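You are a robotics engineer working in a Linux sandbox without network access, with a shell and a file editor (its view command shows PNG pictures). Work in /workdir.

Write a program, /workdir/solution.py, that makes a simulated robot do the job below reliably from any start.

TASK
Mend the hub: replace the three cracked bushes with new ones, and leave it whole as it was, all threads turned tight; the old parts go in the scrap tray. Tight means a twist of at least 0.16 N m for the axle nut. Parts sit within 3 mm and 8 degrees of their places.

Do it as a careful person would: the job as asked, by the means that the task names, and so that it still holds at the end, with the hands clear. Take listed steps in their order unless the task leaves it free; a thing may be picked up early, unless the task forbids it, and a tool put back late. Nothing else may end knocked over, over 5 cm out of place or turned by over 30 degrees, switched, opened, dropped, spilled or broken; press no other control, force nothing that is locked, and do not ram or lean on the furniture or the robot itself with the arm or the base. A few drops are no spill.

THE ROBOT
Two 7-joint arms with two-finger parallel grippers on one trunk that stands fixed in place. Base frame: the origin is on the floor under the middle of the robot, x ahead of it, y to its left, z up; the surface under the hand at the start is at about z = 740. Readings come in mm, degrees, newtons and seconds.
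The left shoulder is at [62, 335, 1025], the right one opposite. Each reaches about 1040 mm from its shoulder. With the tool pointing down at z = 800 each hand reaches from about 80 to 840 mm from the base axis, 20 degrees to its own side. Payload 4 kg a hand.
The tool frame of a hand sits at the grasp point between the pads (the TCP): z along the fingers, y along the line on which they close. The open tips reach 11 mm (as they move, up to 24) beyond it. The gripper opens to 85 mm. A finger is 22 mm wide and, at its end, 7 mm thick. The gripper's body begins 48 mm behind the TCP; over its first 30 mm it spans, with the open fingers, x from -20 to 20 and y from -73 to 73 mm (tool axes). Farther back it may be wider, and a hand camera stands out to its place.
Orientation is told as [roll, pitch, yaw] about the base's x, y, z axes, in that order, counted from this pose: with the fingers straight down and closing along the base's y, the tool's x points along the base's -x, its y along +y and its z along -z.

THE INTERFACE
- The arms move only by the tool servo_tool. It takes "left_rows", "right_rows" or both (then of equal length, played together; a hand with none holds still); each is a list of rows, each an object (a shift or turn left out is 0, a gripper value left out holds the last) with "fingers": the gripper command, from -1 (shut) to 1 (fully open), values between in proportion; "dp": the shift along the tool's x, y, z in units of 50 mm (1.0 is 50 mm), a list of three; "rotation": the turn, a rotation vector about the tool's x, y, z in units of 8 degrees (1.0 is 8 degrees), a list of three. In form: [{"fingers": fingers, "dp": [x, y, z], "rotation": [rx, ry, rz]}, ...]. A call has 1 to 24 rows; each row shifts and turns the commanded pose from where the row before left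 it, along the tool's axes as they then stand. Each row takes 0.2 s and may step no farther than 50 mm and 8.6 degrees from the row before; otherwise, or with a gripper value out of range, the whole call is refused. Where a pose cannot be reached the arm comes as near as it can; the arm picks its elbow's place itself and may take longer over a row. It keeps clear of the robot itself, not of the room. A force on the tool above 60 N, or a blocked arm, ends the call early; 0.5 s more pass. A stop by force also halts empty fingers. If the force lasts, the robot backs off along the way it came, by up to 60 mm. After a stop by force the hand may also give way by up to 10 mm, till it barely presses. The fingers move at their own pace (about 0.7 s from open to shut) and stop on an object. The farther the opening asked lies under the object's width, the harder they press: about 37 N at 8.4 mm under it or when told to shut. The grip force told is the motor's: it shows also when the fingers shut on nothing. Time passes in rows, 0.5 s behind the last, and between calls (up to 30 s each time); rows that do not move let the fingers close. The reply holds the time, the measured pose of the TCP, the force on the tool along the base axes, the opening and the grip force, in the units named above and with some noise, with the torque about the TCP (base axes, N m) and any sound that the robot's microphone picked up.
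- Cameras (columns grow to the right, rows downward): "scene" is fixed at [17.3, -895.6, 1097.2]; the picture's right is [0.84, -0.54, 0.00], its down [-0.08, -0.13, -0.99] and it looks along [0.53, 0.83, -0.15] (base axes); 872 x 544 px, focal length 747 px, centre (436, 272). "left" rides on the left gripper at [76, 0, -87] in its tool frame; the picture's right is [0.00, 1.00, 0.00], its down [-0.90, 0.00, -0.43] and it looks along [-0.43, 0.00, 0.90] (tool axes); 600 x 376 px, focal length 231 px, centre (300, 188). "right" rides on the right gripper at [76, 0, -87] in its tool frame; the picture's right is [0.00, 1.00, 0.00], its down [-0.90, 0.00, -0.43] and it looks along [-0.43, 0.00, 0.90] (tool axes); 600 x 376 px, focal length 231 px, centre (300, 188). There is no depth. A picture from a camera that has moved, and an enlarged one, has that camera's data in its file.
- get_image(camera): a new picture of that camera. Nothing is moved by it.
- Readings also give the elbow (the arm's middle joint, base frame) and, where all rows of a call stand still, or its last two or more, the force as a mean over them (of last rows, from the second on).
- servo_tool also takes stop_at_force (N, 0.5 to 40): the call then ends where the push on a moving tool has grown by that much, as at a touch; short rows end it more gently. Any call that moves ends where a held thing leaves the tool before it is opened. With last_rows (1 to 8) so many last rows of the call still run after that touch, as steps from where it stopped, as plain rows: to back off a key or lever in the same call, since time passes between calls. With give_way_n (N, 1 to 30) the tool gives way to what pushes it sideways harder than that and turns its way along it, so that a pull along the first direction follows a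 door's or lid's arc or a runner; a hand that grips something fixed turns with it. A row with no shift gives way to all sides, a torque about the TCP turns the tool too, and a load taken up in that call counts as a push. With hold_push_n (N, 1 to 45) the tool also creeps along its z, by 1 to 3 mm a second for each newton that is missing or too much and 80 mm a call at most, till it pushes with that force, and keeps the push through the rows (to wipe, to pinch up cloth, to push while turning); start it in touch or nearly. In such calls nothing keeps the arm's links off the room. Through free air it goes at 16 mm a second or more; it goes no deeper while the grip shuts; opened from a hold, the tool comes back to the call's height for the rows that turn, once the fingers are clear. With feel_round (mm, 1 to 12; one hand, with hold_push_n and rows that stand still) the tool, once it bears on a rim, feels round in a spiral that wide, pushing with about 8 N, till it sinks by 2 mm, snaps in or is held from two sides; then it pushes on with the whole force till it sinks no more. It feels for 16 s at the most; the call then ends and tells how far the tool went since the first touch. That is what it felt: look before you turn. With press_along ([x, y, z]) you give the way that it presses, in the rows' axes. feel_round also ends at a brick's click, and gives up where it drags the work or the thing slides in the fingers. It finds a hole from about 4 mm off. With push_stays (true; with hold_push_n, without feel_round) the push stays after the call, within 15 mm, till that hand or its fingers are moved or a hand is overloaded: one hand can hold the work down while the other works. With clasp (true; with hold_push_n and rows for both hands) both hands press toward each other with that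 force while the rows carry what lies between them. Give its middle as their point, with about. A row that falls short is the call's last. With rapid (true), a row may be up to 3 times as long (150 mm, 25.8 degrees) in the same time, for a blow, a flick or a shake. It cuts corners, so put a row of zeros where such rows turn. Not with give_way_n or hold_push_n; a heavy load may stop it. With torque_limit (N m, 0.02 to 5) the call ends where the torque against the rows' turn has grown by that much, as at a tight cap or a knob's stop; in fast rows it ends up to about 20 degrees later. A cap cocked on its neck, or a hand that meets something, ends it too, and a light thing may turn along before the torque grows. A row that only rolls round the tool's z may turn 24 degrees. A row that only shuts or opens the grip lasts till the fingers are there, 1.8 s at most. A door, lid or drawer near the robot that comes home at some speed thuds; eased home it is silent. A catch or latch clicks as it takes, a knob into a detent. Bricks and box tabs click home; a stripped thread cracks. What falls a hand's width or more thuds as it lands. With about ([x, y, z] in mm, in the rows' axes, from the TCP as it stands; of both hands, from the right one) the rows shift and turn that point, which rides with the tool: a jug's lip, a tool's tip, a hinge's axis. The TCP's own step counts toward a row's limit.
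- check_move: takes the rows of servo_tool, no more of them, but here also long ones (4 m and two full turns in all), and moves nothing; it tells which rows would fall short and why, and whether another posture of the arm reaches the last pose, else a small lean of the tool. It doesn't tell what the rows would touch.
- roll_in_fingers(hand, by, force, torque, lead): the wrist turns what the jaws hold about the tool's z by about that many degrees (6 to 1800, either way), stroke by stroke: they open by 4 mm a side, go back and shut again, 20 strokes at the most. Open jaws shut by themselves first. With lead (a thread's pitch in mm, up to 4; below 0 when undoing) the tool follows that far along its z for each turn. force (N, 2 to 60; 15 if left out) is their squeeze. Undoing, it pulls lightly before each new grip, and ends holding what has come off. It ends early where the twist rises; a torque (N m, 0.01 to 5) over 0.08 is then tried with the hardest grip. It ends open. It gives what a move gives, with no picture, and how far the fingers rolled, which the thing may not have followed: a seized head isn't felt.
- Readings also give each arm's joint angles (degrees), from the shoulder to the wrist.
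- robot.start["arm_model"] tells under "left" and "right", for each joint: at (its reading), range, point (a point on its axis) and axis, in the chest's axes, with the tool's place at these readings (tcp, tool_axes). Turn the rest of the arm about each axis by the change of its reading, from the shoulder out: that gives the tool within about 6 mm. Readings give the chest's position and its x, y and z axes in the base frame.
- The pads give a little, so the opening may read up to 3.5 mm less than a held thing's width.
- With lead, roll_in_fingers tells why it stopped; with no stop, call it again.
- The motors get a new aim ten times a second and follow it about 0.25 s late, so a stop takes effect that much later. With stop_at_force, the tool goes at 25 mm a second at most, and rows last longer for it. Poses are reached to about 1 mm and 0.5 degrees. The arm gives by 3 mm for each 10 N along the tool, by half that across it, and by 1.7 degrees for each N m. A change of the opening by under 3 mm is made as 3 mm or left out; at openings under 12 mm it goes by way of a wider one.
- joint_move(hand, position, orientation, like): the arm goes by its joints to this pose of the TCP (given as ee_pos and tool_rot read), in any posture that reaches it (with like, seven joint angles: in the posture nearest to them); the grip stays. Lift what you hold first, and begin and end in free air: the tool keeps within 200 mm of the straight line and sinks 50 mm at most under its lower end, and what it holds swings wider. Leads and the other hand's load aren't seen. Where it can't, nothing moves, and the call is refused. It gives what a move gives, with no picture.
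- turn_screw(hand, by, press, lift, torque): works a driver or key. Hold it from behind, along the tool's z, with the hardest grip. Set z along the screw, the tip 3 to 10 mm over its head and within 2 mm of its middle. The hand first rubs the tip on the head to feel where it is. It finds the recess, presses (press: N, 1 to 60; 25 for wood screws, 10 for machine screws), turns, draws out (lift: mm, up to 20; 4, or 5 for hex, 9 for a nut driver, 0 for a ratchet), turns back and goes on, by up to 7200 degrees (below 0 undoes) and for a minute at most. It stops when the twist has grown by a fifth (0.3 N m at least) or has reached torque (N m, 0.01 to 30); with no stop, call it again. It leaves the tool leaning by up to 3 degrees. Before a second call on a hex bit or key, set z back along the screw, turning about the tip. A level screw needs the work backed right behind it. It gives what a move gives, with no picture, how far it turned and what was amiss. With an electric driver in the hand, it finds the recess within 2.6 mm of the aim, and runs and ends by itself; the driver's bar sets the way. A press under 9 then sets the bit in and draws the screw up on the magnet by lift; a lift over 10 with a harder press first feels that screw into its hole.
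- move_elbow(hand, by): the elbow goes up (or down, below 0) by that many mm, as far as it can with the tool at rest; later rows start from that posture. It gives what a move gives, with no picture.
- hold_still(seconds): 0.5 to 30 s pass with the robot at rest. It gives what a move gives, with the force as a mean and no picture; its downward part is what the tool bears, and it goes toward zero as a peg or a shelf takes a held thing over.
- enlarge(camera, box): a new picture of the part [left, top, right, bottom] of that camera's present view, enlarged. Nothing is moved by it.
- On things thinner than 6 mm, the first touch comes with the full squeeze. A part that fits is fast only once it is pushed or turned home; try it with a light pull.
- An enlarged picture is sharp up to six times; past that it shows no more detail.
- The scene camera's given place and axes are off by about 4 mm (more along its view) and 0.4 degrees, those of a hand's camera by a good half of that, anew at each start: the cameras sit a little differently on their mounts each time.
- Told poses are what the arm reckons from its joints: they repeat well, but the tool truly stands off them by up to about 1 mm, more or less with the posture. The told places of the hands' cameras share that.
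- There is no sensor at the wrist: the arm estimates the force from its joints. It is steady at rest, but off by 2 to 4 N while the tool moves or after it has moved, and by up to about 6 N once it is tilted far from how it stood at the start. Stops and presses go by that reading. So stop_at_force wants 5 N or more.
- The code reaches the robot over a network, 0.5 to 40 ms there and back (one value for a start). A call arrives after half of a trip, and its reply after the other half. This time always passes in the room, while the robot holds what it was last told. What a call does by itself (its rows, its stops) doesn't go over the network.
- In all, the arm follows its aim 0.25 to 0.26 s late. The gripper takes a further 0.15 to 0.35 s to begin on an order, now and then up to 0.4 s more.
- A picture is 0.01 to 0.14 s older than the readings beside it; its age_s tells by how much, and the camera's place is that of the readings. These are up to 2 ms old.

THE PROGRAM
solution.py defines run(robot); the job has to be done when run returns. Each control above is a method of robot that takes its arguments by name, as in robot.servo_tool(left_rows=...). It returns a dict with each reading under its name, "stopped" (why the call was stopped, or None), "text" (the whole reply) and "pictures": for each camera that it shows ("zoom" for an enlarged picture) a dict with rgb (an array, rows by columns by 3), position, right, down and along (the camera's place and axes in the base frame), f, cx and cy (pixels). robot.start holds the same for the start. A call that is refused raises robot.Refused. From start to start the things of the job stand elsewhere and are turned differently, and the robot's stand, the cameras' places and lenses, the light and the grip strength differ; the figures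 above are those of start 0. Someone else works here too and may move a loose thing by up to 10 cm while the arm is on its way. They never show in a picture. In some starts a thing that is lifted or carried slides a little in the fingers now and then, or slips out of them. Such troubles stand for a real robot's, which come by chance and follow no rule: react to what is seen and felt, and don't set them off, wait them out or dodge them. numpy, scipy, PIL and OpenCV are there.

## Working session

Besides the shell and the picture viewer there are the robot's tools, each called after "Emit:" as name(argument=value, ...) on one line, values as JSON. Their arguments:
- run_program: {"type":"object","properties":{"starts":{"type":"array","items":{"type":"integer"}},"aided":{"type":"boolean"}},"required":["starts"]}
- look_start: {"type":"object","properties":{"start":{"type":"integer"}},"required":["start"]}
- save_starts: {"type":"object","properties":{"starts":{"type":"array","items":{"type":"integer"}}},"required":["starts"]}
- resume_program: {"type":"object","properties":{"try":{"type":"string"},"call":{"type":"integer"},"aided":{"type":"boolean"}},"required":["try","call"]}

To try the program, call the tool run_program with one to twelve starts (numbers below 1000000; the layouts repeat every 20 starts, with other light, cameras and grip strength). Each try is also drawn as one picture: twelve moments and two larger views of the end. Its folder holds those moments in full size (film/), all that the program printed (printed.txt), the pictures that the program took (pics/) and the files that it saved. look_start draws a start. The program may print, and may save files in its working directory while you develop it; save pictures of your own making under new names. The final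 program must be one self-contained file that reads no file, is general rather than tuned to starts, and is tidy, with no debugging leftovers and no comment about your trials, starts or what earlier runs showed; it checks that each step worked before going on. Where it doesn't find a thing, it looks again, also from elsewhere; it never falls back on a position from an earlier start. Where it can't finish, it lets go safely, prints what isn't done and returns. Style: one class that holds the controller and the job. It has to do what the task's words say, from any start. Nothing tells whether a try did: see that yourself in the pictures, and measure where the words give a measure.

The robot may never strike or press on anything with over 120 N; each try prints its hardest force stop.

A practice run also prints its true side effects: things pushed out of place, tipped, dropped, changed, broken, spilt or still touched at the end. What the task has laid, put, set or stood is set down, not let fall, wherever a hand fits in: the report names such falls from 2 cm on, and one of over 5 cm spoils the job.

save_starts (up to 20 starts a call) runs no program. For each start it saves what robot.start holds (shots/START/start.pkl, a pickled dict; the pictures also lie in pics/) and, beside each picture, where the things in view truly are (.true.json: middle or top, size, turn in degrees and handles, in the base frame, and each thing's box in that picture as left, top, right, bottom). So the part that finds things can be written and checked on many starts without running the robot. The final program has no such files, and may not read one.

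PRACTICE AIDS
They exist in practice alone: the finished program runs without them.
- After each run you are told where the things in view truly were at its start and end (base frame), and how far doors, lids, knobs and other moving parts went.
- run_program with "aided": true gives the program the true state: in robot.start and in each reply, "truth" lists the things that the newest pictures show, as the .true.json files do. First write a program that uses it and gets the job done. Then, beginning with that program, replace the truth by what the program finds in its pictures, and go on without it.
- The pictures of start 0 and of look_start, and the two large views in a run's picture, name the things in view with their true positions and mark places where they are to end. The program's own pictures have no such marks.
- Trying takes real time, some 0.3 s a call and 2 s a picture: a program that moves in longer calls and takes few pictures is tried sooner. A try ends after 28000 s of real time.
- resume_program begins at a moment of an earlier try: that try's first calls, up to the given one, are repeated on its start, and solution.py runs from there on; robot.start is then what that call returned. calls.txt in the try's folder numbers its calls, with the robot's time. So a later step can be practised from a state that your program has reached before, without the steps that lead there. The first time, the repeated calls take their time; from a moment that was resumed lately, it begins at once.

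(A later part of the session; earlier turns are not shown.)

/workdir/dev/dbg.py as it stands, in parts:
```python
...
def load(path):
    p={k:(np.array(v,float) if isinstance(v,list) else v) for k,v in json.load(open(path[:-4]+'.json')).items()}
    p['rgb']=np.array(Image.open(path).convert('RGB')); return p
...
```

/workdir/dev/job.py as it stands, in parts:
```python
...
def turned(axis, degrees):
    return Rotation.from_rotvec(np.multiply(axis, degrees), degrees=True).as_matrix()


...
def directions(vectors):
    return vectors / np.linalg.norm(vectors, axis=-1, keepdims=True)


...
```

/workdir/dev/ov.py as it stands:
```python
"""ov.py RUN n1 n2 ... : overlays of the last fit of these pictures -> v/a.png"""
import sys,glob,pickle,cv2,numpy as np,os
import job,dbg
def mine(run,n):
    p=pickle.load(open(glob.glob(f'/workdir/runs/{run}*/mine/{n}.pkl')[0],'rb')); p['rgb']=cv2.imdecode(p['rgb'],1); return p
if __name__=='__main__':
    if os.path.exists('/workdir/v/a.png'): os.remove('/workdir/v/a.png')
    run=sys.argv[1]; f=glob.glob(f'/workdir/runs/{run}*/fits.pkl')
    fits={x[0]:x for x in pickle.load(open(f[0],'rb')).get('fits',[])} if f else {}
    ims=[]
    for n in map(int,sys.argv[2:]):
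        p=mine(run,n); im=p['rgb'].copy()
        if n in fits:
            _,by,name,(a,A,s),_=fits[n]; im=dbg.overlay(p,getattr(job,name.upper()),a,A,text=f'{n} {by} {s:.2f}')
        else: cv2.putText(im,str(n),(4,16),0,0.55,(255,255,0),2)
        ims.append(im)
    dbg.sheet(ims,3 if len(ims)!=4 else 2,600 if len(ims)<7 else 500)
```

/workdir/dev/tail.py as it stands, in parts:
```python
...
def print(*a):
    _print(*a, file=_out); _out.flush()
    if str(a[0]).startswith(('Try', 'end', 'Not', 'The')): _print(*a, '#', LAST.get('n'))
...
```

```bash
cd /workdir/dev; sed -n 800,1160p job.py
```

```text
                tip = tcp + turn @ (0, side * (self.opening / 2 + 5), tip_reach(self.opening))
                self.blocked.append(prism(Thing("spot", place=tip), tip[2], radius=2))
            raise Obstructed(f"the fingers met something over the {thing.name}")
        flat = thing.shape is WASHER and loose
        if self.move(pose - 4 * flat * UP, step=2, stop_at_force=6) and flat:
            self.move(self.aim + 1.5 * UP)

    def pick_up(self, thing):
        self.reach_for(thing)
        self.grip(0)
        self.take(thing)
        if not self.span() - 3.5 < self.reading["right_width"] < np.hypot(2 * thing.shape.radius, thing.shape.height) + 1.5:
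            self.held = None
            self.grip(thing.shape.width + 12)
            raise RuntimeError(f"the fingers missed the {thing.name}")
        self.move(self.aim + HOVER * UP, step=20)

    def take(self, thing):
        """Note that the fingers hold this thing, and how: they have centred it and, unless it is wedged, squared it."""
        tcp, turn = self.tool()
        axis = turn.T @ thing.turn[:, 2]
        wedged = self.reading["right_width"] > thing.shape.width + 3
        squared = axis if wedged else directions(axis * (Y if abs(axis[1]) > 0.7 else X + Z))
        squaring = Rotation.from_rotvec(np.cross(axis, squared)).as_matrix()
        self.held, thing.hold = thing, (turn.T @ (thing.place - tcp) * (X + Z), squaring @ turn.T @ thing.turn)

    def span(self):
        """How wide the held part is between the fingers, which may hold it by its ends."""
        return self.held.shape.height if abs(self.held.hold[1][1, 2]) > 0.7 else self.held.shape.width

    def held_pose(self):
        tcp, turn = self.tool()
        return tcp + turn @ self.held.hold[0], turn @ self.held.hold[1]

    def gauge(self):
        """Measure how the held part sits in the fingers; False if it has moved out of recognition."""
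        shape, (place, turn), (tcp, axes) = self.held.shape, self.held_pose(), self.tool()
        picture = self.picture(place, 1.2 * shape.radius + 9)
        closing, fits = axes[:, 1], []
        beside_pads = np.abs(np.abs(shape.edges[:, 0] @ turn.T @ closing) - self.span() / 2 - 3.5) > 4.5
        shape = shape._replace(edges=shape.edges[beside_pads])
        for pitch in (0, 30, -30, 60, -60, 90):
            pivot = tcp + axes[:, 2] * (tip_reach(shape.width) - shape.depth / 2)
            found = pivot + turned(closing, pitch) @ (place - pivot), turned(closing, pitch) @ turn
            for slide, swing in ((7, 15), (0.5, 5)):
                axis = found[1][:, 2]
                top = found[0] + axis * shape.height / 2 * np.sign((picture["position"] - found[0]) @ axis)
                ray = directions(top - picture["position"])
                found = fit(picture, shape, *found[:2], [slide * np.cross(ray, closing), 0.4 * closing, 5 * ray],
                            [swing * closing] + [3 * axis] * (self.held is self.carrier), top)
            fits.append(found)
            if found[2] > 0.6:
                break
        place, turn, score = max(fits, key=lambda f: f[2])
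        if score > 0.45:
            self.held.hold = axes.T @ (place - tcp), axes.T @ turn
        return score > 0.45

    def carrying(self, place, yaw):
        """The pose that holds the part at this place, as nearly upright as the hand can lean."""
        offset, turn = self.held.hold
        lean = np.degrees(np.arctan2(turn[0, 2], -turn[2, 2]))
        lean = wrapped(lean - 60) + 60 if self.held.shape.symmetry else wrapped(lean - 35, 180) + 35
        pose = np.array([0, 0, 0, yaw, np.clip(lean, -30, 55) if abs(turn[1, 2]) < 0.7 else 0])
        pose[:3] = place - tool_turn(pose) @ offset
        return pose

    def release(self, level):
        """Let go of the held part, which then rests with its underside at this level."""
        thing, (place, turn), self.held = self.held, self.held_pose(), None
        thing.turn = self.at_rest(thing.shape, turn)
        thing.place = np.array([*place[:2], level - extent(thing.shape, thing.turn, -1)])
        self.grip(thing.shape.width + 12)
        self.move(self.aim + HOVER * UP, step=20)

    def resting_pose(self, spots, level):
        """A pose that rests the held part on the first of these spots where there is room."""
        width = self.held.shape.width
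        for place in spots[:60]:
            poses = [self.carrying(place, yaw) for yaw in self.aim[3] + np.arange(-330, 331, 15)]
            lowest = (poses[0][:3] + self.outline(width) @ tool_turn(poses[0]).T)[:, 2].min()
            pose = self.roomiest([pose + (level + 0.1 - lowest) * UP for pose in poses], self.outline(width + 12))
            if pose is not None:
                return pose
        raise RuntimeError(f"there is no free spot for the {self.held.name}")

    def set_down(self, spots, level):
        """Lower the held part onto one of the spots till it touches, and let go."""
        self.travel(self.resting_pose(spots, level) + HOVER * UP)
        leeway = 7 if self.gauge() and not self.blocked else 25
        pose = self.resting_pose(spots, level)
        self.travel(pose + HOVER * UP)
        self.move(pose + 8 * UP, step=5, stop_at_force=8) or self.move(pose - 6 * UP, step=1.5, stop_at_force=6)
        if self.aim[2] > pose[2] + leeway:
            self.blocked.append(prism(Thing("spot", place=self.held_pose()[0]), level + 28, radius=self.held.shape.radius))
            self.move(self.aim + HOVER * UP, step=20)
            raise Obstructed(f"something is in the way of the {self.held.name}")
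        self.release(level)

    def at_rest(self, shape, turn):
        """The turn into which a part settles when it is let go."""
        if lying(turn):
            return turned(Z, heading(turn[:, 2])) @ turned(Y, 90)
        return turned(Z, heading(turn[:, 1]) - 90) @ turned(Y, 180 * (shape is NUT and turn[2, 2] < 0))

    def free_spots(self, shape):
        """Spots of the board for a part, the best first: roomy, on the right arm's side and within its easy reach."""
        kept_free = [prism(self.hub, HUB_TOP, radius=112 - shape.radius / 2)]
        if shape is not CARRIER and self.captive(self.carrier.place):
            kept_free += [prism(Thing("spot", place=place), HUB_TOP, radius=CARRIER.radius) for place in self.free_spots(CARRIER)[:1]]
        prisms = np.vstack([self.obstacles(), *kept_free])
        x, y = np.array([160, 280]) - min(shape.radius + 14, 58)
        spots = self.board.place + grid(np.arange(-x, x, 12), np.arange(-y, y, 12), [0]) @ self.board.turn.T
        free = gaps(spots, prisms[prisms[:, 6] > BOARD_TOP]).min(1) - shape.radius
        awkward = np.maximum(np.abs(apart(spots, self.shoulders["right"]) - 505) - 135, 0)
        wish = self.hub.place + self.board.turn @ ((50, -200, 0) if shape is CARRIER else (-150, -110, 0))
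        order = np.argsort(apart(spots, wish) + 10 * awkward - 10 * np.minimum(free, 30))
        return spots[order][free[order] > 8]

    def lay_on_board(self):
        self.set_down(self.free_spots(self.held.shape), BOARD_TOP)

    def lay_in_tray(self):
        def spots():
            prisms = self.obstacles()
            places = self.tray.place + grid((-36, 36, 0, -9, 9, -18, 18, -27, 27), (0, 18, -18, 26, -26), [0]) @ self.tray.turn.T
            return places[gaps(places, prisms[prisms[:, 6] > TRAY_FLOOR]).min(1) > BUSH.radius + 2]

        self.travel(self.resting_pose(spots(), TRAY_FLOOR) + 2 * HOVER * UP)
        if not self.tray_stands():
            self.find_tray()
        self.set_down(spots(), TRAY_FLOOR)

    def seating_pose(self, seat):
        """A pose that holds the part upright on its seat, or None."""
        shape, yaws = self.held.shape, self.aim[3] + np.arange(-330, 331, 15)
        if shape is CARRIER:
            pins = (tool_turn(self.carrying(seat, 0)) @ self.held.hold[1])[:, 0]
            yaws = heading(self.pockets[0] - self.hub.place) - 45 - heading(pins) + np.arange(-720, 361, 90)
        poses = [self.carrying(seat, yaw) for yaw in yaws]
        if abs(poses[0][4]) > 20 or abs(self.held.hold[1][1, 2]) > 0.25:
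            return None
        return self.roomiest(poses, hand_points(shape.width + 12) - 3 * Z)

    def insert(self, seat):
        """Bring the held part down onto its seat; False if it first needs a new grip."""
        shape = self.held.shape
        clear = (HUB_TOP if shape is BUSH else AXLE_TOP) + shape.height / 2 + 4 - seat[2]
        pose = self.seating_pose(seat)
        for nudge in ((0, 0), (0, 0), *around(1.4, 4), *around(2.6, 3, 30)):
            if pose is None:
                return False
            self.held.seat = seat
            self.travel(pose + (clear + 10) * UP)
            pose = self.seating_pose(seat + (*nudge, 0)) if self.gauge() else None
            if pose is None:
                return False
            self.travel(pose + (clear + 3) * UP)
            self.settle(pose + clear * UP)
            self.move(pose - 4 * UP, step=1.5, stop_at_force=6)
            if shape is NUT or self.held_pose()[0][2] > seat[2] + 3.5 and shape is not WASHER:
                self.play([{"dp": [0, 0, 0]}] * 2, hold_push_n=8, feel_round=3.5, press_along=(-self.tool()[1][2]).tolist())
                self.take_stock()
            if self.held_pose()[0][2] < seat[2] + 3.5:
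                return True
            self.move(self.aim + (pose[2] + clear + 10 - self.aim[2]) * UP, step=10)
        return False

    def bring(self, thing, arrived, deliver):
        """Look for a thing, pick it up and deliver it, till it is seen to have arrived."""
        for _ in range(5):
            if self.held is not thing:
                self.locate(thing)
                if arrived(thing):
                    return
                self.pick_up(thing)
            deliver()
        raise RuntimeError(f"the {thing.name} doesn't get to its place")

    def put_aside(self, thing):
        self.bring(thing, lambda part: apart(part.place, self.hub.place) > 75 + part.shape.radius, self.lay_on_board)

    def scrap(self, bush):
        def arrived(_):
            if self.in_tray(bush) and not self.tray_stands():
                seen = bush.place
                self.find_tray()
                bush.place = seen
            return self.in_tray(bush)

        self.bring(bush, arrived, self.lay_in_tray)

    def mount(self, thing, seat):
        """Put a part on its seat; one that lies, or sits badly in the fingers, is first stood on a free spot."""
        def deliver():
            if self.insert(seat):
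                self.release(seat[2] - thing.shape.height / 2)
            else:
                self.lay_on_board()

        self.bring(thing, lambda part: apart(part.place, seat) < 7 and self.captive(part.place) and part.place[2] < seat[2] + 2.5, deliver)

    # The nut

    def stroke(self, opening, rise, by, **limits):
        """Set the fingers, shift the hand upward and turn it; True if the twist ended the turn."""
        self.opening = opening
        self.aim = self.aim + rise * UP
        self.commanded = self.commanded[0] + rise * Z, self.commanded[1]
        return self.roll(by, [{"fingers": float(opening / 42.5 - 1)}, {"dp": [0, 0, float(-rise / 50)]}], **limits)

    def wind_back(self, rise, sense):
        """With open fingers, go to the nut's flats from which the longest stroke in this sense can be made."""
        limit = self.bearing(self.hub.place) - 180 - 160 * sense
        self.stroke(NUT.width + 12, rise, sense * -60 * np.floor(sense * (self.aim[3] - limit) / 60 + 1e-6))
        return limit + 320 * sense - self.aim[3]

    def undo_nut(self):
        """Turn the nut off, trying it with a light pull once it should be free."""
        if self.held:
            return
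        self.locate(self.nut)
        if not self.captive(self.nut.place):
            return
        self.reach_for(self.nut)
        for _ in range(12):
            by = self.wind_back(0, 1)
            lead = THREAD_PITCH * by / 360
            self.stroke(0, lead, by)
            if abs(self.reading["right_width"] - NUT.width) > 2:
                break
            self.nut.place = np.minimum(self.nut.place + Z * lead, (np.inf, np.inf, THREAD_START + 0.1))
            self.nut.turn = turned(Z, self.aim[3])
            if self.nut.place[2] > THREAD_START:
                start = self.aim
                self.take(self.nut)
                if not self.move(start + 9 * UP, step=1.5, stop_at_force=8):
                    return self.move(self.aim + 20 * UP, step=20)
                self.held = None
                self.move(start)
        self.grip(NUT.width + 12)
        raise RuntimeError("the nut doesn't come off")

    def do_up_nut(self):
        """Run the nut down with long strokes, tighten it to the torque twice over and see that it bears on the washer."""
        self.mount(self.nut, np.array([*self.hub.place[:2], THREAD_START]))
        self.reach_for(self.nut)
        push = 0
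        for _ in range(10):
            by, push = self.wind_back(push, -1), 1
            if self.stroke(0, THREAD_PITCH * by / 360 - push, by, torque_limit=0.25):
                break
        reached = 0
        for _ in range(5):
            self.reading = self.robot.roll_in_fingers(hand="right", by=720, lead=THREAD_PITCH, torque=NUT_TORQUE)
            reached += "torque asked" in (self.reading["stopped"] or "")
            tight = reached == 2
            if tight:
                break
        self.take_stock()
        self.opening, self.nut.place = self.reading["right_width"], self.seat(NUT)
        self.move(self.aim + HOVER * UP, step=20)
        self.locate(self.nut)
        down = self.captive(self.nut.place) and self.nut.place[2] < SEAT_HEIGHT["nut"] + 2
        if tight and not down:
            self.undo_nut()
        if not (tight and down):
            raise RuntimeError("the nut is not tight on the washer")

    # The job

    def survey(self):
        self.unfold("left", (280, 500, 1100), 90)
        self.unfold("right", (420, -150, 1090), -180)
        self.find_hub()
        self.find_tray()
        for spare, (place, turn, score) in zip(self.spares, self.sightings(self.spares[0])):
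            if score > 0.6:
                spare.place, spare.turn = place, turn

    def take_off_carrier(self):
        """The carrier tells whether the hub has crept, and its pins where the pockets are."""
        if not self.pockets:
            self.locate(self.carrier)
            self.hub.place[:2] += 0.6 * (self.carrier.place - self.hub.place)[:2]
            self.pockets = [self.seat(BUSH, at) for at in around(POCKET_CIRCLE, 4, 45 + heading(self.carrier.turn[:, 0]))]
        self.put_aside(self.carrier)

    def inspect_bushes(self):
        """Tell the three cracked bushes from the sound one by their rusty colour."""
        for yaw in (-180, -90, -270):
            pose = np.array([*self.hub.place[:2], 990, yaw, 15])
            self.travel(pose - np.pad(40 * tool_turn(pose)[:2, 0], (0, 3)), opening=85)
            picture = self.picture(self.seat(BUSH), 65)
            rust = np.array([rustiness(picture, BUSH, pocket, LEVEL) for pocket in self.pockets])
            cracked = rust > rust.min() + 0.08
            if cracked.sum() == 3:
                for bush, bush.place, bush.cracked in zip(self.fitted, self.pockets, cracked):
                    bush.name = "cracked bush" if bush.cracked else "sound bush"
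                return
        raise RuntimeError("the cracked bushes can't be told from the sound one")

    def replace_bush(self, number):
        pocket = [pocket for pocket, bush in zip(self.pockets, self.fitted) if bush.cracked][number]
        self.mount(self.spares[number], pocket)

    def scrap_bush(self, number):
        self.scrap([bush for bush in self.fitted if bush.cracked][number])

    def steps(self):
        """The job as (what it is called, the method, its arguments)."""
        return [("find the things", self.survey),
                ("measure the axle", self.calibrate),
                ("undo the nut", self.undo_nut),
                *[(f"lay the {part.name} aside", self.put_aside, part) for part in (self.nut, self.washer, self.collar)],
                ("take the carrier off", self.take_off_carrier),
                ("inspect the bushes", self.inspect_bushes),
                *[(f"scrap cracked bush {k + 1}", self.scrap_bush, k) for k in range(3)],
                *[(f"fit new bush {k + 1}", self.replace_bush, k) for k in range(3)],
                *[(f"put the {part.name} back", self.put_back, part) for part in (self.carrier, self.collar, self.washer)],
                ("tighten the nut", self.do_up_nut),
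                *[(f"see cracked bush {k + 1} in the tray", self.scrap_bush, k) for k in range(3)]]

    def put_back(self, part):
        self.mount(part, self.seat(part.shape))

    def recover(self):
        """After trouble, go on from where the hand is; an arm that fell short is first brought into a fresh posture."""
        self.take_stock()
        if self.cramped:
            self.cramped = False
            high = self.within_reach(self.aim + max(1010 - self.aim[2], 0) * UP)
            with suppress(RuntimeError):
                self.move(self.within_reach(self.aim + HOVER * UP), high)
            self.unfold("right", (420, -150, 1090), -180)

    def attempt(self, name, action, *arguments):
        """Carry out a step, beginning anew after trouble; True once it has worked."""
        self.blocked = []
        for again in range(6):
            try:
                if again:
                    self.recover()
                action(*arguments)
                return True
            except (RuntimeError, self.robot.Refused) as trouble:
                print(f"Trying to {name}: {trouble}")
        return False

    def run(self):
        steps = self.steps()
        while steps and self.attempt(*steps[0]):
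            steps.pop(0)
        if self.held and not self.attempt("let go", self.lay_on_board):
            print(f"The {self.held.name} is still in the fingers.")
        self.attempt("withdraw", self.overlook)
        print("Not done: " + "; ".join(step[0] for step in steps) if steps else "The hub is mended.")


def run(robot):
    HubRepair(robot).run()
```

```bash
cd /workdir/dev; cat ed.py st.py tail.py inject.py cfg.py mk.sh dv.sh tr.sh t17.py
```

```text
"""usage: from ed import *; rep(old,new); method(name,text); save()"""
import re
P='/workdir/dev/job.py'; S=[open(P).read()]
def rep(a,b,n=1):
    assert S[0].count(a)==n,(S[0].count(a),a); S[0]=S[0].replace(a,b)
def method(name,text,indent='    '):
    m=re.search(r'^'+indent+r'def '+name+r'\(.*?(?=^'+indent+r'(def |# )|^\S|\Z)',S[0],re.S|re.M) if indent else re.search(r'^def '+name+r'\(.*?(?=^\S|\Z)',S[0],re.S|re.M)
    assert m,name
    S[0]=S[0][:m.start()]+(text.strip('\n')+('\n\n' if indent else '\n\n\n') if text else '')+S[0][m.end():]
def func(name,text): method(name,text,'')
def save(): open(P,'w').write(S[0].rstrip('\n')+'\n')
import pickle,numpy as np,job
from job import *
class Un(pickle.Unpickler):
    def persistent_load(s,n): return getattr(job,n)
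class Off(HubRepair):
    def __init__(s,run,k): s.__dict__.update(Un(open(f'/workdir/runs/{run}/state{k}.pkl','rb')).load())
    def tool(s): return s.aim[:3].copy(), tool_turn(s.aim)
    def grab(s,t):
        p=s.grasp_pose(t)
        if p is not None: s.aim=p; s.take(t)
        return p
def r(v): return None if v is None else np.round(v).astype(int).tolist()


# ---- development harness
import pickle, time, sys, os
from types import SimpleNamespace
from PIL import Image as _Image
CFG = dict(stop=None, resume=None, skip=0)
exec(open('/workdir/dev/cfg.py').read())
_fit = fit
_out = open('dev.txt', 'w'); _print = print
def print(*a):
    _print(*a, file=_out); _out.flush()
    if str(a[0]).startswith(('Try', 'end', 'Not', 'The')): _print(*a, '#', LAST.get('n'))
LAST = {}
def _r(v, n=1): return np.round(np.asarray(v, float), n).tolist()
def fit(picture, shape, place, turn, *a):
    out = _fit(picture, shape, place, turn, *a)
    if sys._getframe(1).f_code.co_name != 'fit_freely':
        tr = [t for t in picture.get('truth', []) if shape.name in t['name'] and 'centre' in t]
        note = ''
        if tr:
            t = min(tr, key=lambda t: np.linalg.norm(out[0] - t['centre']))
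            note = f"| true-err {_r(out[0] - t['centre'])} tyaw {t['yaw']} ttilt {t['tilt']}"
        print(f"    fit#{picture.get('n')} {sys._getframe(1).f_code.co_name} {shape.name} {_r(out[0])} d {_r(out[0] - place)} yaw {heading(out[1][:, 1]) - 90:.1f} tilt {tilt(out[1]):.1f} score {out[2]:.2f} {note}")
        LAST.setdefault('fits', []).append((picture.get('n'), sys._getframe(1).f_code.co_name, shape.name, out, picture['position']))
    return out
_spot = spot
def spot(picture, shape, supports, count):
    out = _spot(picture, shape, supports, count)
    print(f"    spot#{picture.get('n')} {shape.name}", [(_r(p, 0), round(tilt(t)), round(float(s), 2), round(float(rustiness(picture, shape, p, t)), 2)) for p, t, s in out if s > 0.3])
    return out
class _Tap:
    def __init__(s, robot): s._r = robot; s.start = robot.start; s.Refused = robot.Refused; s.n = 0; s.rep = None; s.log = open('trace.txt', 'w')
    def __getattr__(s, name):
        f = getattr(s._r, name)
        def call(**kw):
            rep = f(**kw); s.n += 1; s.rep = rep; LAST['n'] = s.n
            if 'right_ee_pos' in rep:
                s.log.write(f"{s.n} {name} {len(kw.get('right_rows', []))} {[(k, v) for k, v in kw.items() if k != 'right_rows']} t {rep['t']} p {rep['right_ee_pos']} r {rep['right_tool_rot']} F {rep['right_force']} w {rep['right_width']} J {np.round(rep['right_joint angles']).astype(int).tolist()} {(rep['stopped'] or '')[:110]} {[v for k, v in rep.items() if 'sound' in k or 'heard' in k] or ''}\n")
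                s.log.flush()
            return rep
        return call
class Dev(HubRepair):
    def measure(self, thing, place, turn):
        out = super().measure(thing, place, turn); t = self.robot.rep.get('truth', []); t = t['things'] if isinstance(t, dict) else t
        tr = [x for x in t if thing.shape.name in x['name'] and 'centre' in x]; at = out[0] if out else place
        x = min(tr, key=lambda x: np.linalg.norm(at - x['centre'])) if tr else {'centre': [0, 0, 0], 'tilt': -1}
        print(f"      measure#{self.robot.n} {sys._getframe(1).f_code.co_name} {thing.name} {_r(at)}", f"tilt {tilt(out[1]):.0f} even {out[2]:.2f}" if out else 'NONE', f"| err {_r(at - x['centre'])} ttilt {x['tilt']}")
        return out
    def gauge(self):
        a = self.held.hold; out = super().gauge(); b = self.held.hold
        print(f"      hold {_r(a[0])} pitch {np.degrees(np.arctan2(a[1][0, 2], -a[1][2, 2])):.1f} -> {_r(b[0])} pitch {np.degrees(np.arctan2(b[1][0, 2], -b[1][2, 2])):.1f}")
        return out
    def picture(self, *a):
        p = super().picture(*a); t = self.robot.rep.get('truth', [])
        p['truth'] = t['things'] if isinstance(t, dict) else t; p['n'] = self.robot.n
        os.makedirs('mine', exist_ok=True); pickle.dump({**p, 'rgb': cv2.imencode('.png', p['rgb'])[1], 'tool': self.tool(), 'by': sys._getframe(1).f_code.co_name}, open(f'mine/{p["n"]}.pkl', 'wb'))
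        return p
    def move(self, *poses, **kw):
        out = super().move(*poses, **kw)
        self.robot.log.write(f"      {sys._getframe(1).f_code.co_name} goal {_r(poses[-1])} err {_r(self.tool()[0] - poses[-1][:3])} {_r(rotation_vector(self.tool()[1] @ tool_turn(poses[-1]).T))}\n")
        if out: print(f"    touch#{self.robot.n} in {sys._getframe(1).f_code.co_name} dz {self.aim[2] - poses[-1][2]:.1f} F {self.reading['right_force']}")
        return out
    def attempt(self, name, action, *args):
        k = LAST['k'] = LAST.get('k', -1) + 1
        if k < CFG['skip']: return True
        state = {a: b for a, b in self.__dict__.items() if a != 'robot'}; state.update(n=self.robot.n, k=k)
        state['reading'] = {a: b for a, b in self.reading.items() if a != 'pictures'}
        with open(f'state{k}.pkl', 'wb') as f: _Pickler(f).dump(state)
        if k == CFG['stop']:
            if 'extra' in CFG: CFG['extra'](self)
            raise _Stop
        print(f"== {k} {name} call {self.robot.n} t {self.reading['t']} real {time.time() - LAST['t0']:.0f}")
        out = super().attempt(name, action, *args)
        if k == 1: print('  mount', _r(self.mount_error, 2), 'hub', _r(self.hub.place, 2))
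        return out
class _Stop(Exception): pass
class _Pickler(pickle.Pickler):
    def persistent_id(s, o):
        if isinstance(o, Shape): return o.name.upper()
        if o is Thing: return 'Thing'
class _Unpickler(pickle.Unpickler):
    def persistent_load(s, n): return globals()[n]
def run(robot):
    LAST['t0'] = time.time()
    for run_, n_, k_, stop_ in CFG.get('cases', []):
        t_ = [float(l.split()[1]) for l in open(f'/workdir/runs/{run_}/calls.txt') if l.split()[0] == str(n_)][0]
        if abs(t_ - robot.start['t']) < 0.15:
            def patch(job, n_=n_, k_0=k_):
                job.reading = job.robot.start; job.robot.n = n_; job.take_stock(); job.opening = job.reading['right_width']
                if k_0 == 6: job.pockets = [job.seat(BUSH, at) for at in around(41, 4, 45)]
            CFG.update(resume=f'/workdir/runs/{run_}/state{k_}.pkl', stop=stop_, patch=patch)
    if CFG['resume']:
        job = Dev.__new__(Dev); job.robot = _Tap(robot)
        state = _Unpickler(open(CFG['resume'], 'rb')).load()
        job.robot.n = state.pop('n'); CFG['skip'] = state.pop('k')
        job.__dict__.update(state)
        if 'patch' in CFG: CFG['patch'](job)
    else: job = Dev(_Tap(robot))
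    try: job.run()
    except _Stop: pass
    finally:
        print(f"end call {job.robot.n} t {job.reading['t']} real {time.time() - LAST['t0']:.0f}")
        pickle.dump(LAST, open('fits.pkl', 'wb'))
Thing.__reduce__ = lambda s: (Thing, (s.name,), s.__dict__)
# harness: parts slip out of the fingers at random moments of a carry
rng = np.random.default_rng()
CHANCE = CFG.get('chance', 0.3)
class Inject(Dev):
    slip_in = None; drops = 0
    def take(self, thing):
        super().take(thing)
        chance = CFG.get('carrier', CHANCE) if thing is self.carrier else CHANCE
        self.slip_in = int(rng.integers(0, 14)) if rng.random() < chance and LAST.get('dropped') != LAST['k'] else None
    def play(self, rows, **limits):
        if self.held and self.slip_in is not None and not limits:
            if self.slip_in < len(rows):
                k, self.slip_in = self.slip_in, None; LAST['dropped'] = LAST['k']
                wide = min(1.0, (self.held.shape.width + 10) / 42.5 - 1)
                self.robot.servo_tool(right_rows=[{**r, 'fingers': wide} if i >= k - 2 else r for i, r in enumerate(rows[:k + 2])])
                self.reading = self.robot.servo_tool(right_rows=[{'fingers': -1}]); self.opening = 0
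                lost, self.held = self.held, None
                print('  DROP', lost.name, _r(self.tool()[0]), 'width', self.reading['right_width'])
                raise RuntimeError(f"the {lost.name} left the fingers (injected)")
            self.slip_in -= len(rows)
        return super().play(rows, **limits)
    def replace_bush(self, number):
        if number == 0 and not LAST.get('probed'):
            LAST['probed'] = True
            for pocket in [p for p, b in zip(self.pockets, self.fitted) if b.cracked]:
                print('  EMPTY', self.hover_over(Thing('new bush', BUSH, pocket.copy())))
        super().replace_bush(number)
Dev = Inject
CFG.update(chance=0.25, carrier=0.45)
#!/bin/bash
cd /workdir; cat dev/job.py dev/$1 > solution.py; python3 -m py_compile solution.py && wc -l solution.py
#!/bin/bash
grep -v "spot#\|sightings\|fit#" /workdir/runs/$1/dev.txt | sed -n "/^== $2 /,\$p" | cut -c1-170 | head -${3:-20}
#!/bin/bash
awk -v a=$2 -v b=$3 '$1 ~ /^[0-9]+$/ {p=($1>=a && $1<=b)} p' /workdir/runs/$1/trace.txt | sed 's/servo_tool //; s/stop_at_force/saf/' | cut -c1-${4:-190}
"""crops of pictures that show a place: RUN lo hi (x,y,z) [half]"""
import ov,sys,glob,os,cv2,numpy as np
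from job import *
def crops(run,lo,hi,place,half=45,count=6):
    tiles=[]; seen=[]
    for n in sorted(int(os.path.basename(f)[:-4]) for f in glob.glob(f'/workdir/runs/{run}/mine/*.pkl')):
        if lo<=n<=hi:
            p=ov.mine(run,n); u,v=project(p,np.array(place,float)).astype(int)
            key=(tuple(np.round(p['position']/20)),round(p['f']/300))
            if 20<u<580 and 20<v<356 and key not in seen and p['f']>400:
                seen.append(key); h=int(half*p['f']/np.linalg.norm(p['position']-place))
                im=cv2.copyMakeBorder(p['rgb'],h,h,h,h,0)[v:v+2*h,u:u+2*h]; im=cv2.resize(im,(280,280),interpolation=cv2.INTER_CUBIC).copy()
                cv2.putText(im,f'{run[9:]} {n}',(3,16),0,0.6,(255,255,0),2); tiles.append(im)
    return np.hstack((tiles+[np.zeros((280,280,3),np.uint8)]*count)[:count])
if __name__=='__main__':
    cv2.imwrite('/workdir/v/a.png',np.vstack([crops(*eval(a)) for a in sys.argv[1:]])[...,::-1])
```

```bash
cd /workdir/dev; ./dv.sh 047_start312 4 60; echo; ./dv.sh 047_start318 17 70
```

```text
== 4 lay the washer aside call 88 t 181.3 real 218
      measure#91 hover_over washer [503.8, -44.6, 885.3] tilt 0 even 0.74 | err [0.8, 0.4, -0.7] ttilt 0
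  DROP washer [470.2, -101.5, 927.6] width 0.0
Trying to lay the washer aside: the washer left the fingers (injected)
      measure#100 hover_over washer [503.8, -44.6, 885.3] NONE | err [8.8, 38.4, 36.3] ttilt 0
      measure#114 hover_over washer [495.7, -82.4, 849.2] tilt 0 even 0.91 | err [0.7, 0.6, 0.2] ttilt 0
Trying to lay the washer aside: the fingers missed the washer
      measure#121 hover_over washer [497.4, -80.9, 849.2] tilt 0 even 0.90 | err [0.4, 0.1, 0.2] ttilt 0
    touch#124 in reach_for dz 1.9 F [0.1, -1.6, 0.3]
Trying to lay the washer aside: the fingers missed the washer
      measure#129 hover_over washer [498.7, -81.0, 849.2] tilt 0 even 0.89 | err [0.7, 0.0, 0.2] ttilt 0
Trying to lay the washer aside: the fingers missed the washer
      measure#136 hover_over washer [499.4, -80.9, 849.2] tilt 0 even 0.93 | err [0.4, 1.1, 0.2] ttilt 0
    touch#139 in reach_for dz 1.9 F [-0.4, -1.5, 1.0]
Trying to lay the washer aside: the fingers missed the washer
      measure#144 hover_over washer [501.1, -80.9, 849.2] tilt 0 even 0.91 | err [0.1, 1.1, 0.2] ttilt 0
Trying to lay the washer aside: the fingers missed the washer
== 5 withdraw call 149 t 253.7 real 323
Not done: lay the washer aside; lay the collar aside; take the carrier off; inspect the bushes; scrap cracked bush 1; scrap cracked bush 2; scrap cracked bush 3; fit new 
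end call 151 t 259.6 real 326

== 17 tighten the nut call 430 t 606.0 real 601
      measure#433 hover_over nut [429.7, -283.2, 757.8] tilt 0 even 0.84 | err [0.7, -1.2, -0.2] ttilt 0
  DROP nut [454.4, -237.4, 887.1] width 0.0
Trying to tighten the nut: the nut left the fingers (injected)
      measure#443 hover_over nut [504.2, -146.3, 904.0] NONE | err [72.2, 130.7, 146.0] ttilt 0
      measure#446 hover_over nut [433.2, -277.7, 757.8] tilt 0 even 0.86 | err [1.2, -0.7, -0.2] ttilt 0
Trying to tighten the nut: the nut left the fingers
      measure#456 hover_over nut [504.2, -146.3, 904.0] NONE | err [45.2, 85.7, 141.0] ttilt 105
      measure#459 hover_over nut [433.2, -277.7, 757.8] NONE | err [-25.8, -45.7, -5.2] ttilt 105
      measure#494 hover_over nut [459.5, -232.9, 761.3] tilt 102 even 0.91 | err [0.5, -0.9, -1.7] ttilt 105
Trying to tighten the nut: the fingers missed the nut
      measure#504 hover_over nut [504.2, -146.3, 904.0] NONE | err [45.2, 87.7, 141.0] ttilt 105
      measure#507 hover_over nut [459.7, -234.7, 763.9] tilt 105 even 0.80 | err [0.7, -0.7, 0.9] ttilt 105
      hold [5.3, -0.0, 20.1] pitch -159.9 -> [5.2, 0.1, 20.4] pitch -161.2
    touch#519 in set_down dz 6.0 F [-0.1, 0.9, 1.3]
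      measure#523 hover_over nut [497.4, -134.9, 910.9] tilt 165 even 0.63 | err [71.4, 150.1, 147.9] ttilt 105
Trying to tighten the nut: the fingers missed the nut
      measure#532 hover_over nut [504.2, -146.3, 904.0] NONE | err [78.2, 138.7, 141.0] ttilt 105
      measure#534 hover_over nut [497.4, -134.9, 910.9] NONE | err [71.4, 150.1, 147.9] ttilt 105
      measure#568 hover_over nut [428.5, -285.8, 765.0] tilt 105 even 0.65 | err [2.5, -0.8, 2.0] ttilt 105
      hold [-2.0, -0.0, 20.4] pitch -104.8 -> [-3.1, 0.1, 21.8] pitch -103.6
    touch#580 in set_down dz 6.0 F [1.7, 0.1, 3.1]
      measure#585 hover_over nut [517.0, -146.3, 911.4] tilt 164 even 0.62 | err [107.0, 129.7, 153.4] ttilt 180
Trying to tighten the nut: the fingers missed the nut
      measure#593 hover_over nut [504.2, -146.3, 904.0] NONE | err [94.2, 129.7, 146.0] ttilt 180
      measure#595 hover_over nut [517.0, -146.3, 911.4] NONE | err [107.0, 129.7, 153.4] ttilt 180
      measure#613 hover_over nut [410.4, -276.9, 757.8] tilt 180 even 0.73 | err [0.4, -0.9, -0.2] ttilt 180
      hold [0.3, -0.0, 24.6] pitch 149.9 -> [-3.1, 0.9, 31.9] pitch 143.0
      measure#631 hover_over nut [504.2, -146.3, 904.0] NONE | err [81.2, 137.7, 141.0] ttilt 105
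      measure#634 hover_over nut [429.9, -283.3, 764.0] NONE | err [6.9, 0.7, 1.0] ttilt 105
      measure#652 hover_over nut [424.1, -284.9, 762.9] tilt 104 even 0.89 | err [1.1, -0.9, -0.1] ttilt 105
      hold [1.6, -0.0, 20.8] pitch 104.4 -> [3.2, 0.2, 20.4] pitch 104.7
    touch#664 in set_down dz 5.7 F [3.0, -0.4, 2.7]
      measure#669 hover_over nut [510.9, -134.7, 910.7] tilt 165 even 0.65 | err [83.9, 157.3, 152.7] ttilt 0
Trying to tighten the nut: the fingers missed the nut
== 18 withdraw call 675 t 927.3 real 1003
Not done: tighten the nut; see cracked bush 1 in the tray; see cracked bush 2 in the tray; see cracked bush 3 in the tray
end call 676 t 932.7 real 1005
```

```bash
cd /workdir/dev; ./tr.sh 047_start312 112 149 200; python3 t17.py "'047_start312',113,150,(497,-81,849),60"
```

```text
113 21 [] t 208.7 p [494.7, -96.4, 908.5] r [0.2, -27.9, 89.9] F [0.8, -1.5, 1.3] w 41.9 J [-8, 33, -28, 101, -18, 43, -93]  
      settle goal [495.5, -96.4, 908.5, -270.0, -28.0] err [-0.8, -0.0, -0.0] [-0.1, 0.2, -0.0]
115 1 [] t 209.5 p [495.0, -94.8, 908.3] r [0.2, -27.8, 90.0] F [1.6, -2.7, 0.0] w 41.9 J [-7, 33, -28, 101, -17, 43, -94]  
      settle goal [495.7, -95.2, 908.5, -270.0, -28.0] err [-0.7, 0.4, -0.2] [-0.2, 0.2, 0.1]
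116 6 [('saf', 8)] t 211.2 p [495.3, -94.4, 878.9] r [-0.2, -28.1, 90.2] F [-0.3, -2.0, 0.8] w 41.9 J [-7, 36, -28, 103, -18, 38, -91]  
      reach_for goal [495.7, -95.2, 879.5, -270.0, -28.0] err [-0.4, 0.8, -0.6] [0.1, -0.2, 0.1]
117 5 [('saf', 6)] t 212.7 p [495.3, -94.6, 871.3] r [-0.2, -28.0, 90.2] F [0.1, -1.7, 3.4] w 41.9 J [-7, 37, -28, 103, -18, 37, -91]  
      reach_for goal [495.7, -95.2, 869.5, -270.0, -28.0] err [-0.4, 0.6, 1.8] [0.0, -0.2, 0.1]
118 1 [] t 214.5 p [494.9, -95.7, 876.7] r [0.0, -27.9, 89.8] F [-5.1, -5.7, 16.5] w 0.0 J [-7, 36, -28, 103, -18, 38, -91]  
119 1 [] t 216.7 p [494.9, -96.0, 876.8] r [0.0, -28.1, 89.7] F [-0.2, -2.0, 1.0] w 41.9 J [-7, 36, -28, 103, -18, 38, -91]  
120 1 [] t 217.5 p [496.1, -94.0, 901.0] r [0.0, -28.0, 89.7] F [0.1, -1.0, -0.1] w 41.9 J [-7, 34, -28, 101, -18, 41, -93]  
      settle goal [495.6, -95.2, 908.5, -270.3, -28.0] err [0.5, 1.2, -7.5] [0.0, 0.0, -0.0]
122 1 [] t 218.3 p [497.9, -93.0, 904.6] r [0.0, -28.0, 89.7] F [0.8, -1.9, -0.1] w 41.9 J [-7, 34, -27, 101, -18, 42, -93]  
      settle goal [497.3, -93.7, 908.5, -270.3, -28.0] err [0.6, 0.7, -3.9] [0.0, 0.0, -0.0]
123 6 [('saf', 8)] t 220.0 p [497.4, -93.5, 877.5] r [0.1, -28.1, 89.7] F [0.2, -1.0, -0.2] w 41.9 J [-7, 36, -27, 103, -18, 38, -91]  
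      reach_for goal [497.3, -93.7, 879.5, -270.3, -28.0] err [0.1, 0.2, -2.0] [0.1, 0.1, 0.0]
124 5 [('saf', 6)] t 221.9 p [497.7, -93.2, 871.4] r [0.1, -28.1, 89.7] F [0.1, -1.6, 0.3] w 41.9 J [-6, 37, -27, 103, -19, 37, -91] stopped in row 5 (right hand): the force on the tool changed by as 
      reach_for goal [497.3, -93.7, 869.5, -270.3, -28.0] err [0.4, 0.5, 1.9] [0.1, 0.1, 0.0]
125 1 [] t 222.6 p [497.4, -93.3, 872.6] r [0.0, -28.1, 89.7] F [-0.8, -1.6, -0.1] w 41.9 J [-6, 37, -27, 103, -19, 37, -91]  
      reach_for goal [497.3, -93.7, 872.9, -270.3, -28.0] err [0.1, 0.4, -0.3] [0.1, -0.0, -0.0]
126 1 [] t 224.1 p [496.8, -94.5, 876.9] r [0.0, -28.0, 89.7] F [-2.6, -2.4, 7.6] w 0.0 J [-6, 36, -27, 103, -19, 38, -91]  
127 1 [] t 225.8 p [496.8, -94.6, 876.9] r [0.0, -28.0, 89.7] F [-0.6, -1.1, 0.5] w 41.9 J [-7, 36, -27, 103, -19, 38, -91]  
128 1 [] t 226.6 p [497.7, -92.6, 904.8] r [0.0, -28.0, 89.7] F [-0.5, -2.9, -0.2] w 41.9 J [-6, 33, -27, 101, -19, 42, -92]  
      settle goal [497.3, -93.7, 908.5, -270.3, -28.0] err [0.4, 1.1, -3.7] [0.0, 0.0, 0.0]
130 1 [] t 227.4 p [499.3, -93.5, 906.7] r [0.0, -28.0, 89.7] F [-0.1, -1.3, -0.5] w 41.9 J [-6, 33, -27, 100, -19, 43, -92]  
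      settle goal [498.7, -93.8, 908.5, -270.3, -28.0] err [0.6, 0.3, -1.8] [0.0, 0.0, 0.0]
131 6 [('saf', 8)] t 229.1 p [498.3, -92.9, 877.9] r [0.1, -28.1, 89.7] F [-1.3, 0.0, -0.4] w 41.9 J [-6, 36, -26, 102, -19, 38, -91]  
      reach_for goal [498.7, -93.8, 879.5, -270.3, -28.0] err [-0.4, 0.9, -1.6] [0.1, 0.1, 0.0]
132 5 [('saf', 6)] t 230.7 p [499.0, -93.1, 871.3] r [0.0, -28.2, 89.7] F [-1.2, -1.1, 4.5] w 41.9 J [-6, 37, -26, 103, -19, 37, -90]  
      reach_for goal [498.7, -93.8, 869.5, -270.3, -28.0] err [0.3, 0.7, 1.8] [0.2, -0.0, 0.0]
133 1 [] t 232.6 p [500.0, -95.7, 876.7] r [-0.4, -27.9, 90.1] F [-1.2, -7.7, 18.5] w 0.0 J [-6, 36, -26, 102, -19, 38, -90]  
134 1 [] t 234.7 p [499.6, -96.1, 876.9] r [-0.5, -27.9, 90.1] F [0.8, -0.9, 0.7] w 41.6 J [-6, 36, -26, 103, -19, 38, -90]  
135 1 [] t 235.5 p [497.8, -91.0, 899.8] r [0.2, -28.1, 89.8] F [-0.7, -2.2, 1.5] w 41.6 J [-6, 34, -26, 101, -20, 42, -92]  
      settle goal [498.7, -93.8, 908.5, -270.1, -28.0] err [-0.9, 2.8, -8.7] [0.1, 0.2, 0.0]
137 1 [] t 236.4 p [498.3, -91.9, 903.8] r [0.2, -28.1, 89.8] F [-0.3, -1.0, -1.1] w 41.6 J [-6, 34, -26, 101, -20, 42, -92]  
      settle goal [499.4, -93.7, 908.5, -270.1, -28.0] err [-1.1, 1.8, -4.7] [0.1, 0.2, 0.0]
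138 6 [('saf', 8)] t 238.1 p [498.9, -93.3, 876.6] r [0.3, -28.2, 89.8] F [0.6, -2.4, 0.1] w 41.6 J [-6, 36, -26, 102, -20, 39, -90]  
      reach_for goal [499.4, -93.7, 879.5, -270.1, -28.0] err [-0.5, 0.4, -2.9] [0.2, 0.3, 0.1]
139 5 [('saf', 6)] t 239.8 p [499.6, -93.4, 871.4] r [0.2, -28.1, 89.8] F [-0.4, -1.5, 1.0] w 41.6 J [-6, 37, -26, 102, -20, 38, -89] stopped in row 5 (right hand): the force on the tool changed by as
      reach_for goal [499.4, -93.7, 869.5, -270.1, -28.0] err [0.2, 0.3, 1.9] [0.1, 0.2, 0.0]
140 1 [] t 240.5 p [499.5, -93.4, 872.6] r [0.3, -28.1, 89.8] F [-1.2, -1.7, -0.1] w 41.6 J [-6, 37, -26, 102, -20, 38, -90]  
      reach_for goal [499.4, -93.7, 872.9, -270.1, -28.0] err [0.1, 0.3, -0.3] [0.1, 0.3, 0.1]
141 1 [] t 242.0 p [499.7, -94.2, 876.8] r [0.1, -28.1, 89.8] F [-0.8, -5.5, 9.3] w 0.0 J [-6, 36, -26, 102, -20, 39, -90]  
142 1 [] t 243.7 p [500.2, -93.9, 877.0] r [0.3, -28.2, 89.8] F [-1.1, -3.2, -1.2] w 41.9 J [-6, 36, -26, 102, -20, 39, -90]  
143 1 [] t 244.5 p [498.5, -92.7, 904.9] r [0.0, -27.6, 89.9] F [0.1, -2.3, -0.1] w 41.9 J [-5, 33, -25, 101, -20, 43, -92]  
      settle goal [499.4, -93.7, 908.5, -270.1, -28.0] err [-0.9, 1.0, -3.6] [-0.4, 0.0, -0.0]
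145 1 [] t 245.4 p [500.3, -93.1, 905.5] r [0.1, -27.7, 89.9] F [-1.4, -1.4, 0.5] w 41.9 J [-5, 33, -25, 100, -20, 43, -92]  
      settle goal [501.1, -93.7, 908.5, -270.1, -28.0] err [-0.8, 0.6, -3.0] [-0.3, 0.1, 0.0]
146 6 [('saf', 8)] t 247.1 p [500.6, -93.4, 878.0] r [-0.1, -28.1, 90.0] F [-2.3, -1.2, 1.4] w 41.9 J [-5, 36, -25, 102, -20, 39, -89]  
      reach_for goal [501.1, -93.7, 879.5, -270.1, -28.0] err [-0.5, 0.3, -1.5] [0.1, -0.1, 0.0]
147 5 [('saf', 6)] t 248.6 p [501.3, -93.3, 871.5] r [0.0, -28.2, 90.0] F [-2.7, -1.2, 5.0] w 41.9 J [-5, 37, -25, 102, -20, 38, -89]  
      reach_for goal [501.1, -93.7, 869.5, -270.1, -28.0] err [0.2, 0.4, 2.0] [0.2, -0.0, 0.1]
148 1 [] t 251.5 p [500.8, -95.3, 876.6] r [-0.1, -27.9, 90.1] F [-4.2, -9.0, 18.8] w 0.0 J [-5, 36, -25, 102, -20, 39, -89]  
149 1 [] t 253.7 p [500.8, -95.4, 876.9] r [-0.1, -27.9, 90.0] F [-0.2, -1.3, 1.0] w 41.9 J [-5, 36, -25, 102, -20, 39, -89]  
```

```bash
cd /workdir/dev; cat > t18.py <<'E'
import glob,re,numpy as np
from job import *
rows=[]
for f in glob.glob('/workdir/runs/04[0-9]_start*/trace.txt')+glob.glob('/workdir/runs/03[0-9]_start*/trace.txt'):
    for l in open(f):
        m=re.search(r' p (\[.*?\]) r (\[.*?\]) F .* J (\[.*?\])',l)
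        if m:
            p,r,J=(np.array(eval(g)) for g in m.groups())
            turn=Rotation.from_euler('xyz',r,degrees=True).as_matrix()@np.diag([-1,1,-1])
            w=p-309*turn[:,2]-np.array([62,-335,1025]); s=np.linalg.norm(w)
            c=np.clip((s*s+314**2-418**2)/(2*s*314),-1,1)
            side=directions(np.cross(Z,w))
            fore=turned(side,np.degrees(np.arccos(c)))@(w/s)
            rows.append((np.degrees(np.arccos(fore@turn[:,2])),J[5],J[4],np.degrees(np.arccos(-turn[2,2])),s,np.degrees(np.arccos(w/s@turn[:,2]))))
R=np.array(rows); print(len(R))
for lo in range(0,140,10):
    m=(R[:,0]>=lo)&(R[:,0]<lo+10)
    if m.any(): print(lo,m.sum(),'J6',np.percentile(R[m,1],[0,5,50,95,100]).round(),'J5',np.percentile(R[m,2],[0,5,50,95,100]).round(),'lean',np.percentile(R[m,3],[5,50,95]).round())
E
python3 t18.py; python3 -c "
import pickle,glob
s=pickle.load(open(sorted(glob.glob('/workdir/shots/*/start.pkl'))[0],'rb')); print(s['arm_model']['right'])"
```

```text
11372
0 1 J6 [8. 8. 8. 8. 8.] J5 [-69. -69. -69. -69. -69.] lean [27. 27. 27.]
10 18 J6 [-16.   6.  14.  28.  28.] J5 [-64. -63. -37.  78. 146.] lean [16. 30. 31.]
20 479 J6 [14. 25. 45. 63. 67.] J5 [-14.   4.  56.  71.  74.] lean [0. 0. 1.]
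30 1342 J6 [20. 32. 45. 65. 78.] J5 [-29.   1.  44.  65. 136.] lean [nan nan nan]
40 1781 J6 [33. 42. 51. 72. 82.] J5 [-61.  -4.  30.  61.  82.] lean [nan nan nan]
50 3637 J6 [-117.   52.   63.   87.  104.] J5 [-58. -53.  32.  60. 126.] lean [nan nan nan]
60 3113 J6 [-118.   61.   71.   91.  101.] J5 [-57. -49.  30.  64. 167.] lean [nan nan nan]
70 738 J6 [ 60.  70.  76.  90. 101.] J5 [-54. -11.  26.  59.  78.] lean [nan nan nan]
80 169 J6 [ 77.  79.  84.  93. 101.] J5 [-14.  -1.  14.  50.  76.] lean [ 0.  0. 55.]
90 58 J6 [ 87.  89.  94.  99. 103.] J5 [-10.   0.  19.  37.  38.] lean [ 0. 16. 55.]
100 23 J6 [ 96.  96. 101. 106. 107.] J5 [-8.  0. 13. 32. 32.] lean [ 0. 55. 55.]
110 4 J6 [112. 112. 112. 115. 116.] J5 [13. 14. 20. 20. 20.] lean [22. 55. 55.]
120 9 J6 [117. 117. 118. 118. 118.] J5 [-2. -1.  2.  4.  4.] lean [49. 49. 51.]
{'at': [114.37, -31.34, 63.43, 90.99, 28.48, 102.63, 131.99], 'range': [[-175.0, 175.0], [-126.0, 126.0], [-175.0, 175.0], [2.0, 145.0], [-175.0, 175.0], [-117.0, 117.0], [-175.0, 175.0]], 'point': [[60.0, -330.0, -128.4], [64.9, -327.8, 0.0], [115.9, -424.8, 179.7], [156.4, -521.3, 362.3], [288.0, -366.9, 410.7], [357.0, -290.0, 433.8], [356.8, -290.0, 266.3]], 'axis': [[0.0, 0.0, 1.0], [-0.9109, -0.4126, 0.0], [-0.2146, 0.4739, -0.8541], [-0.7226, 0.5112, 0.4652], [-0.6533, -0.7251, -0.2179], [-0.7429, 0.6694, -0.0002], [0.0004, 0.0008, 1.0]], 'slides': [False, False, False, False, False, False, False], 'tcp': [356.8, -290.1, 124.3], 'tool_axes': [[-1.0, 0.0005, 0.0004], [0.0005, 1.0, -0.0008], [-0.0004, -0.0008, -1.0]]}/workdir/dev/t18.py:14: RuntimeWarning: invalid value encountered in arccos
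  rows.append((np.degrees(np.arccos(fore@turn[:,2])),J[5],J[4],np.degrees(np.arccos(-turn[2,2])),s,np.degrees(np.arccos(w/s@turn[:,2]))))
```

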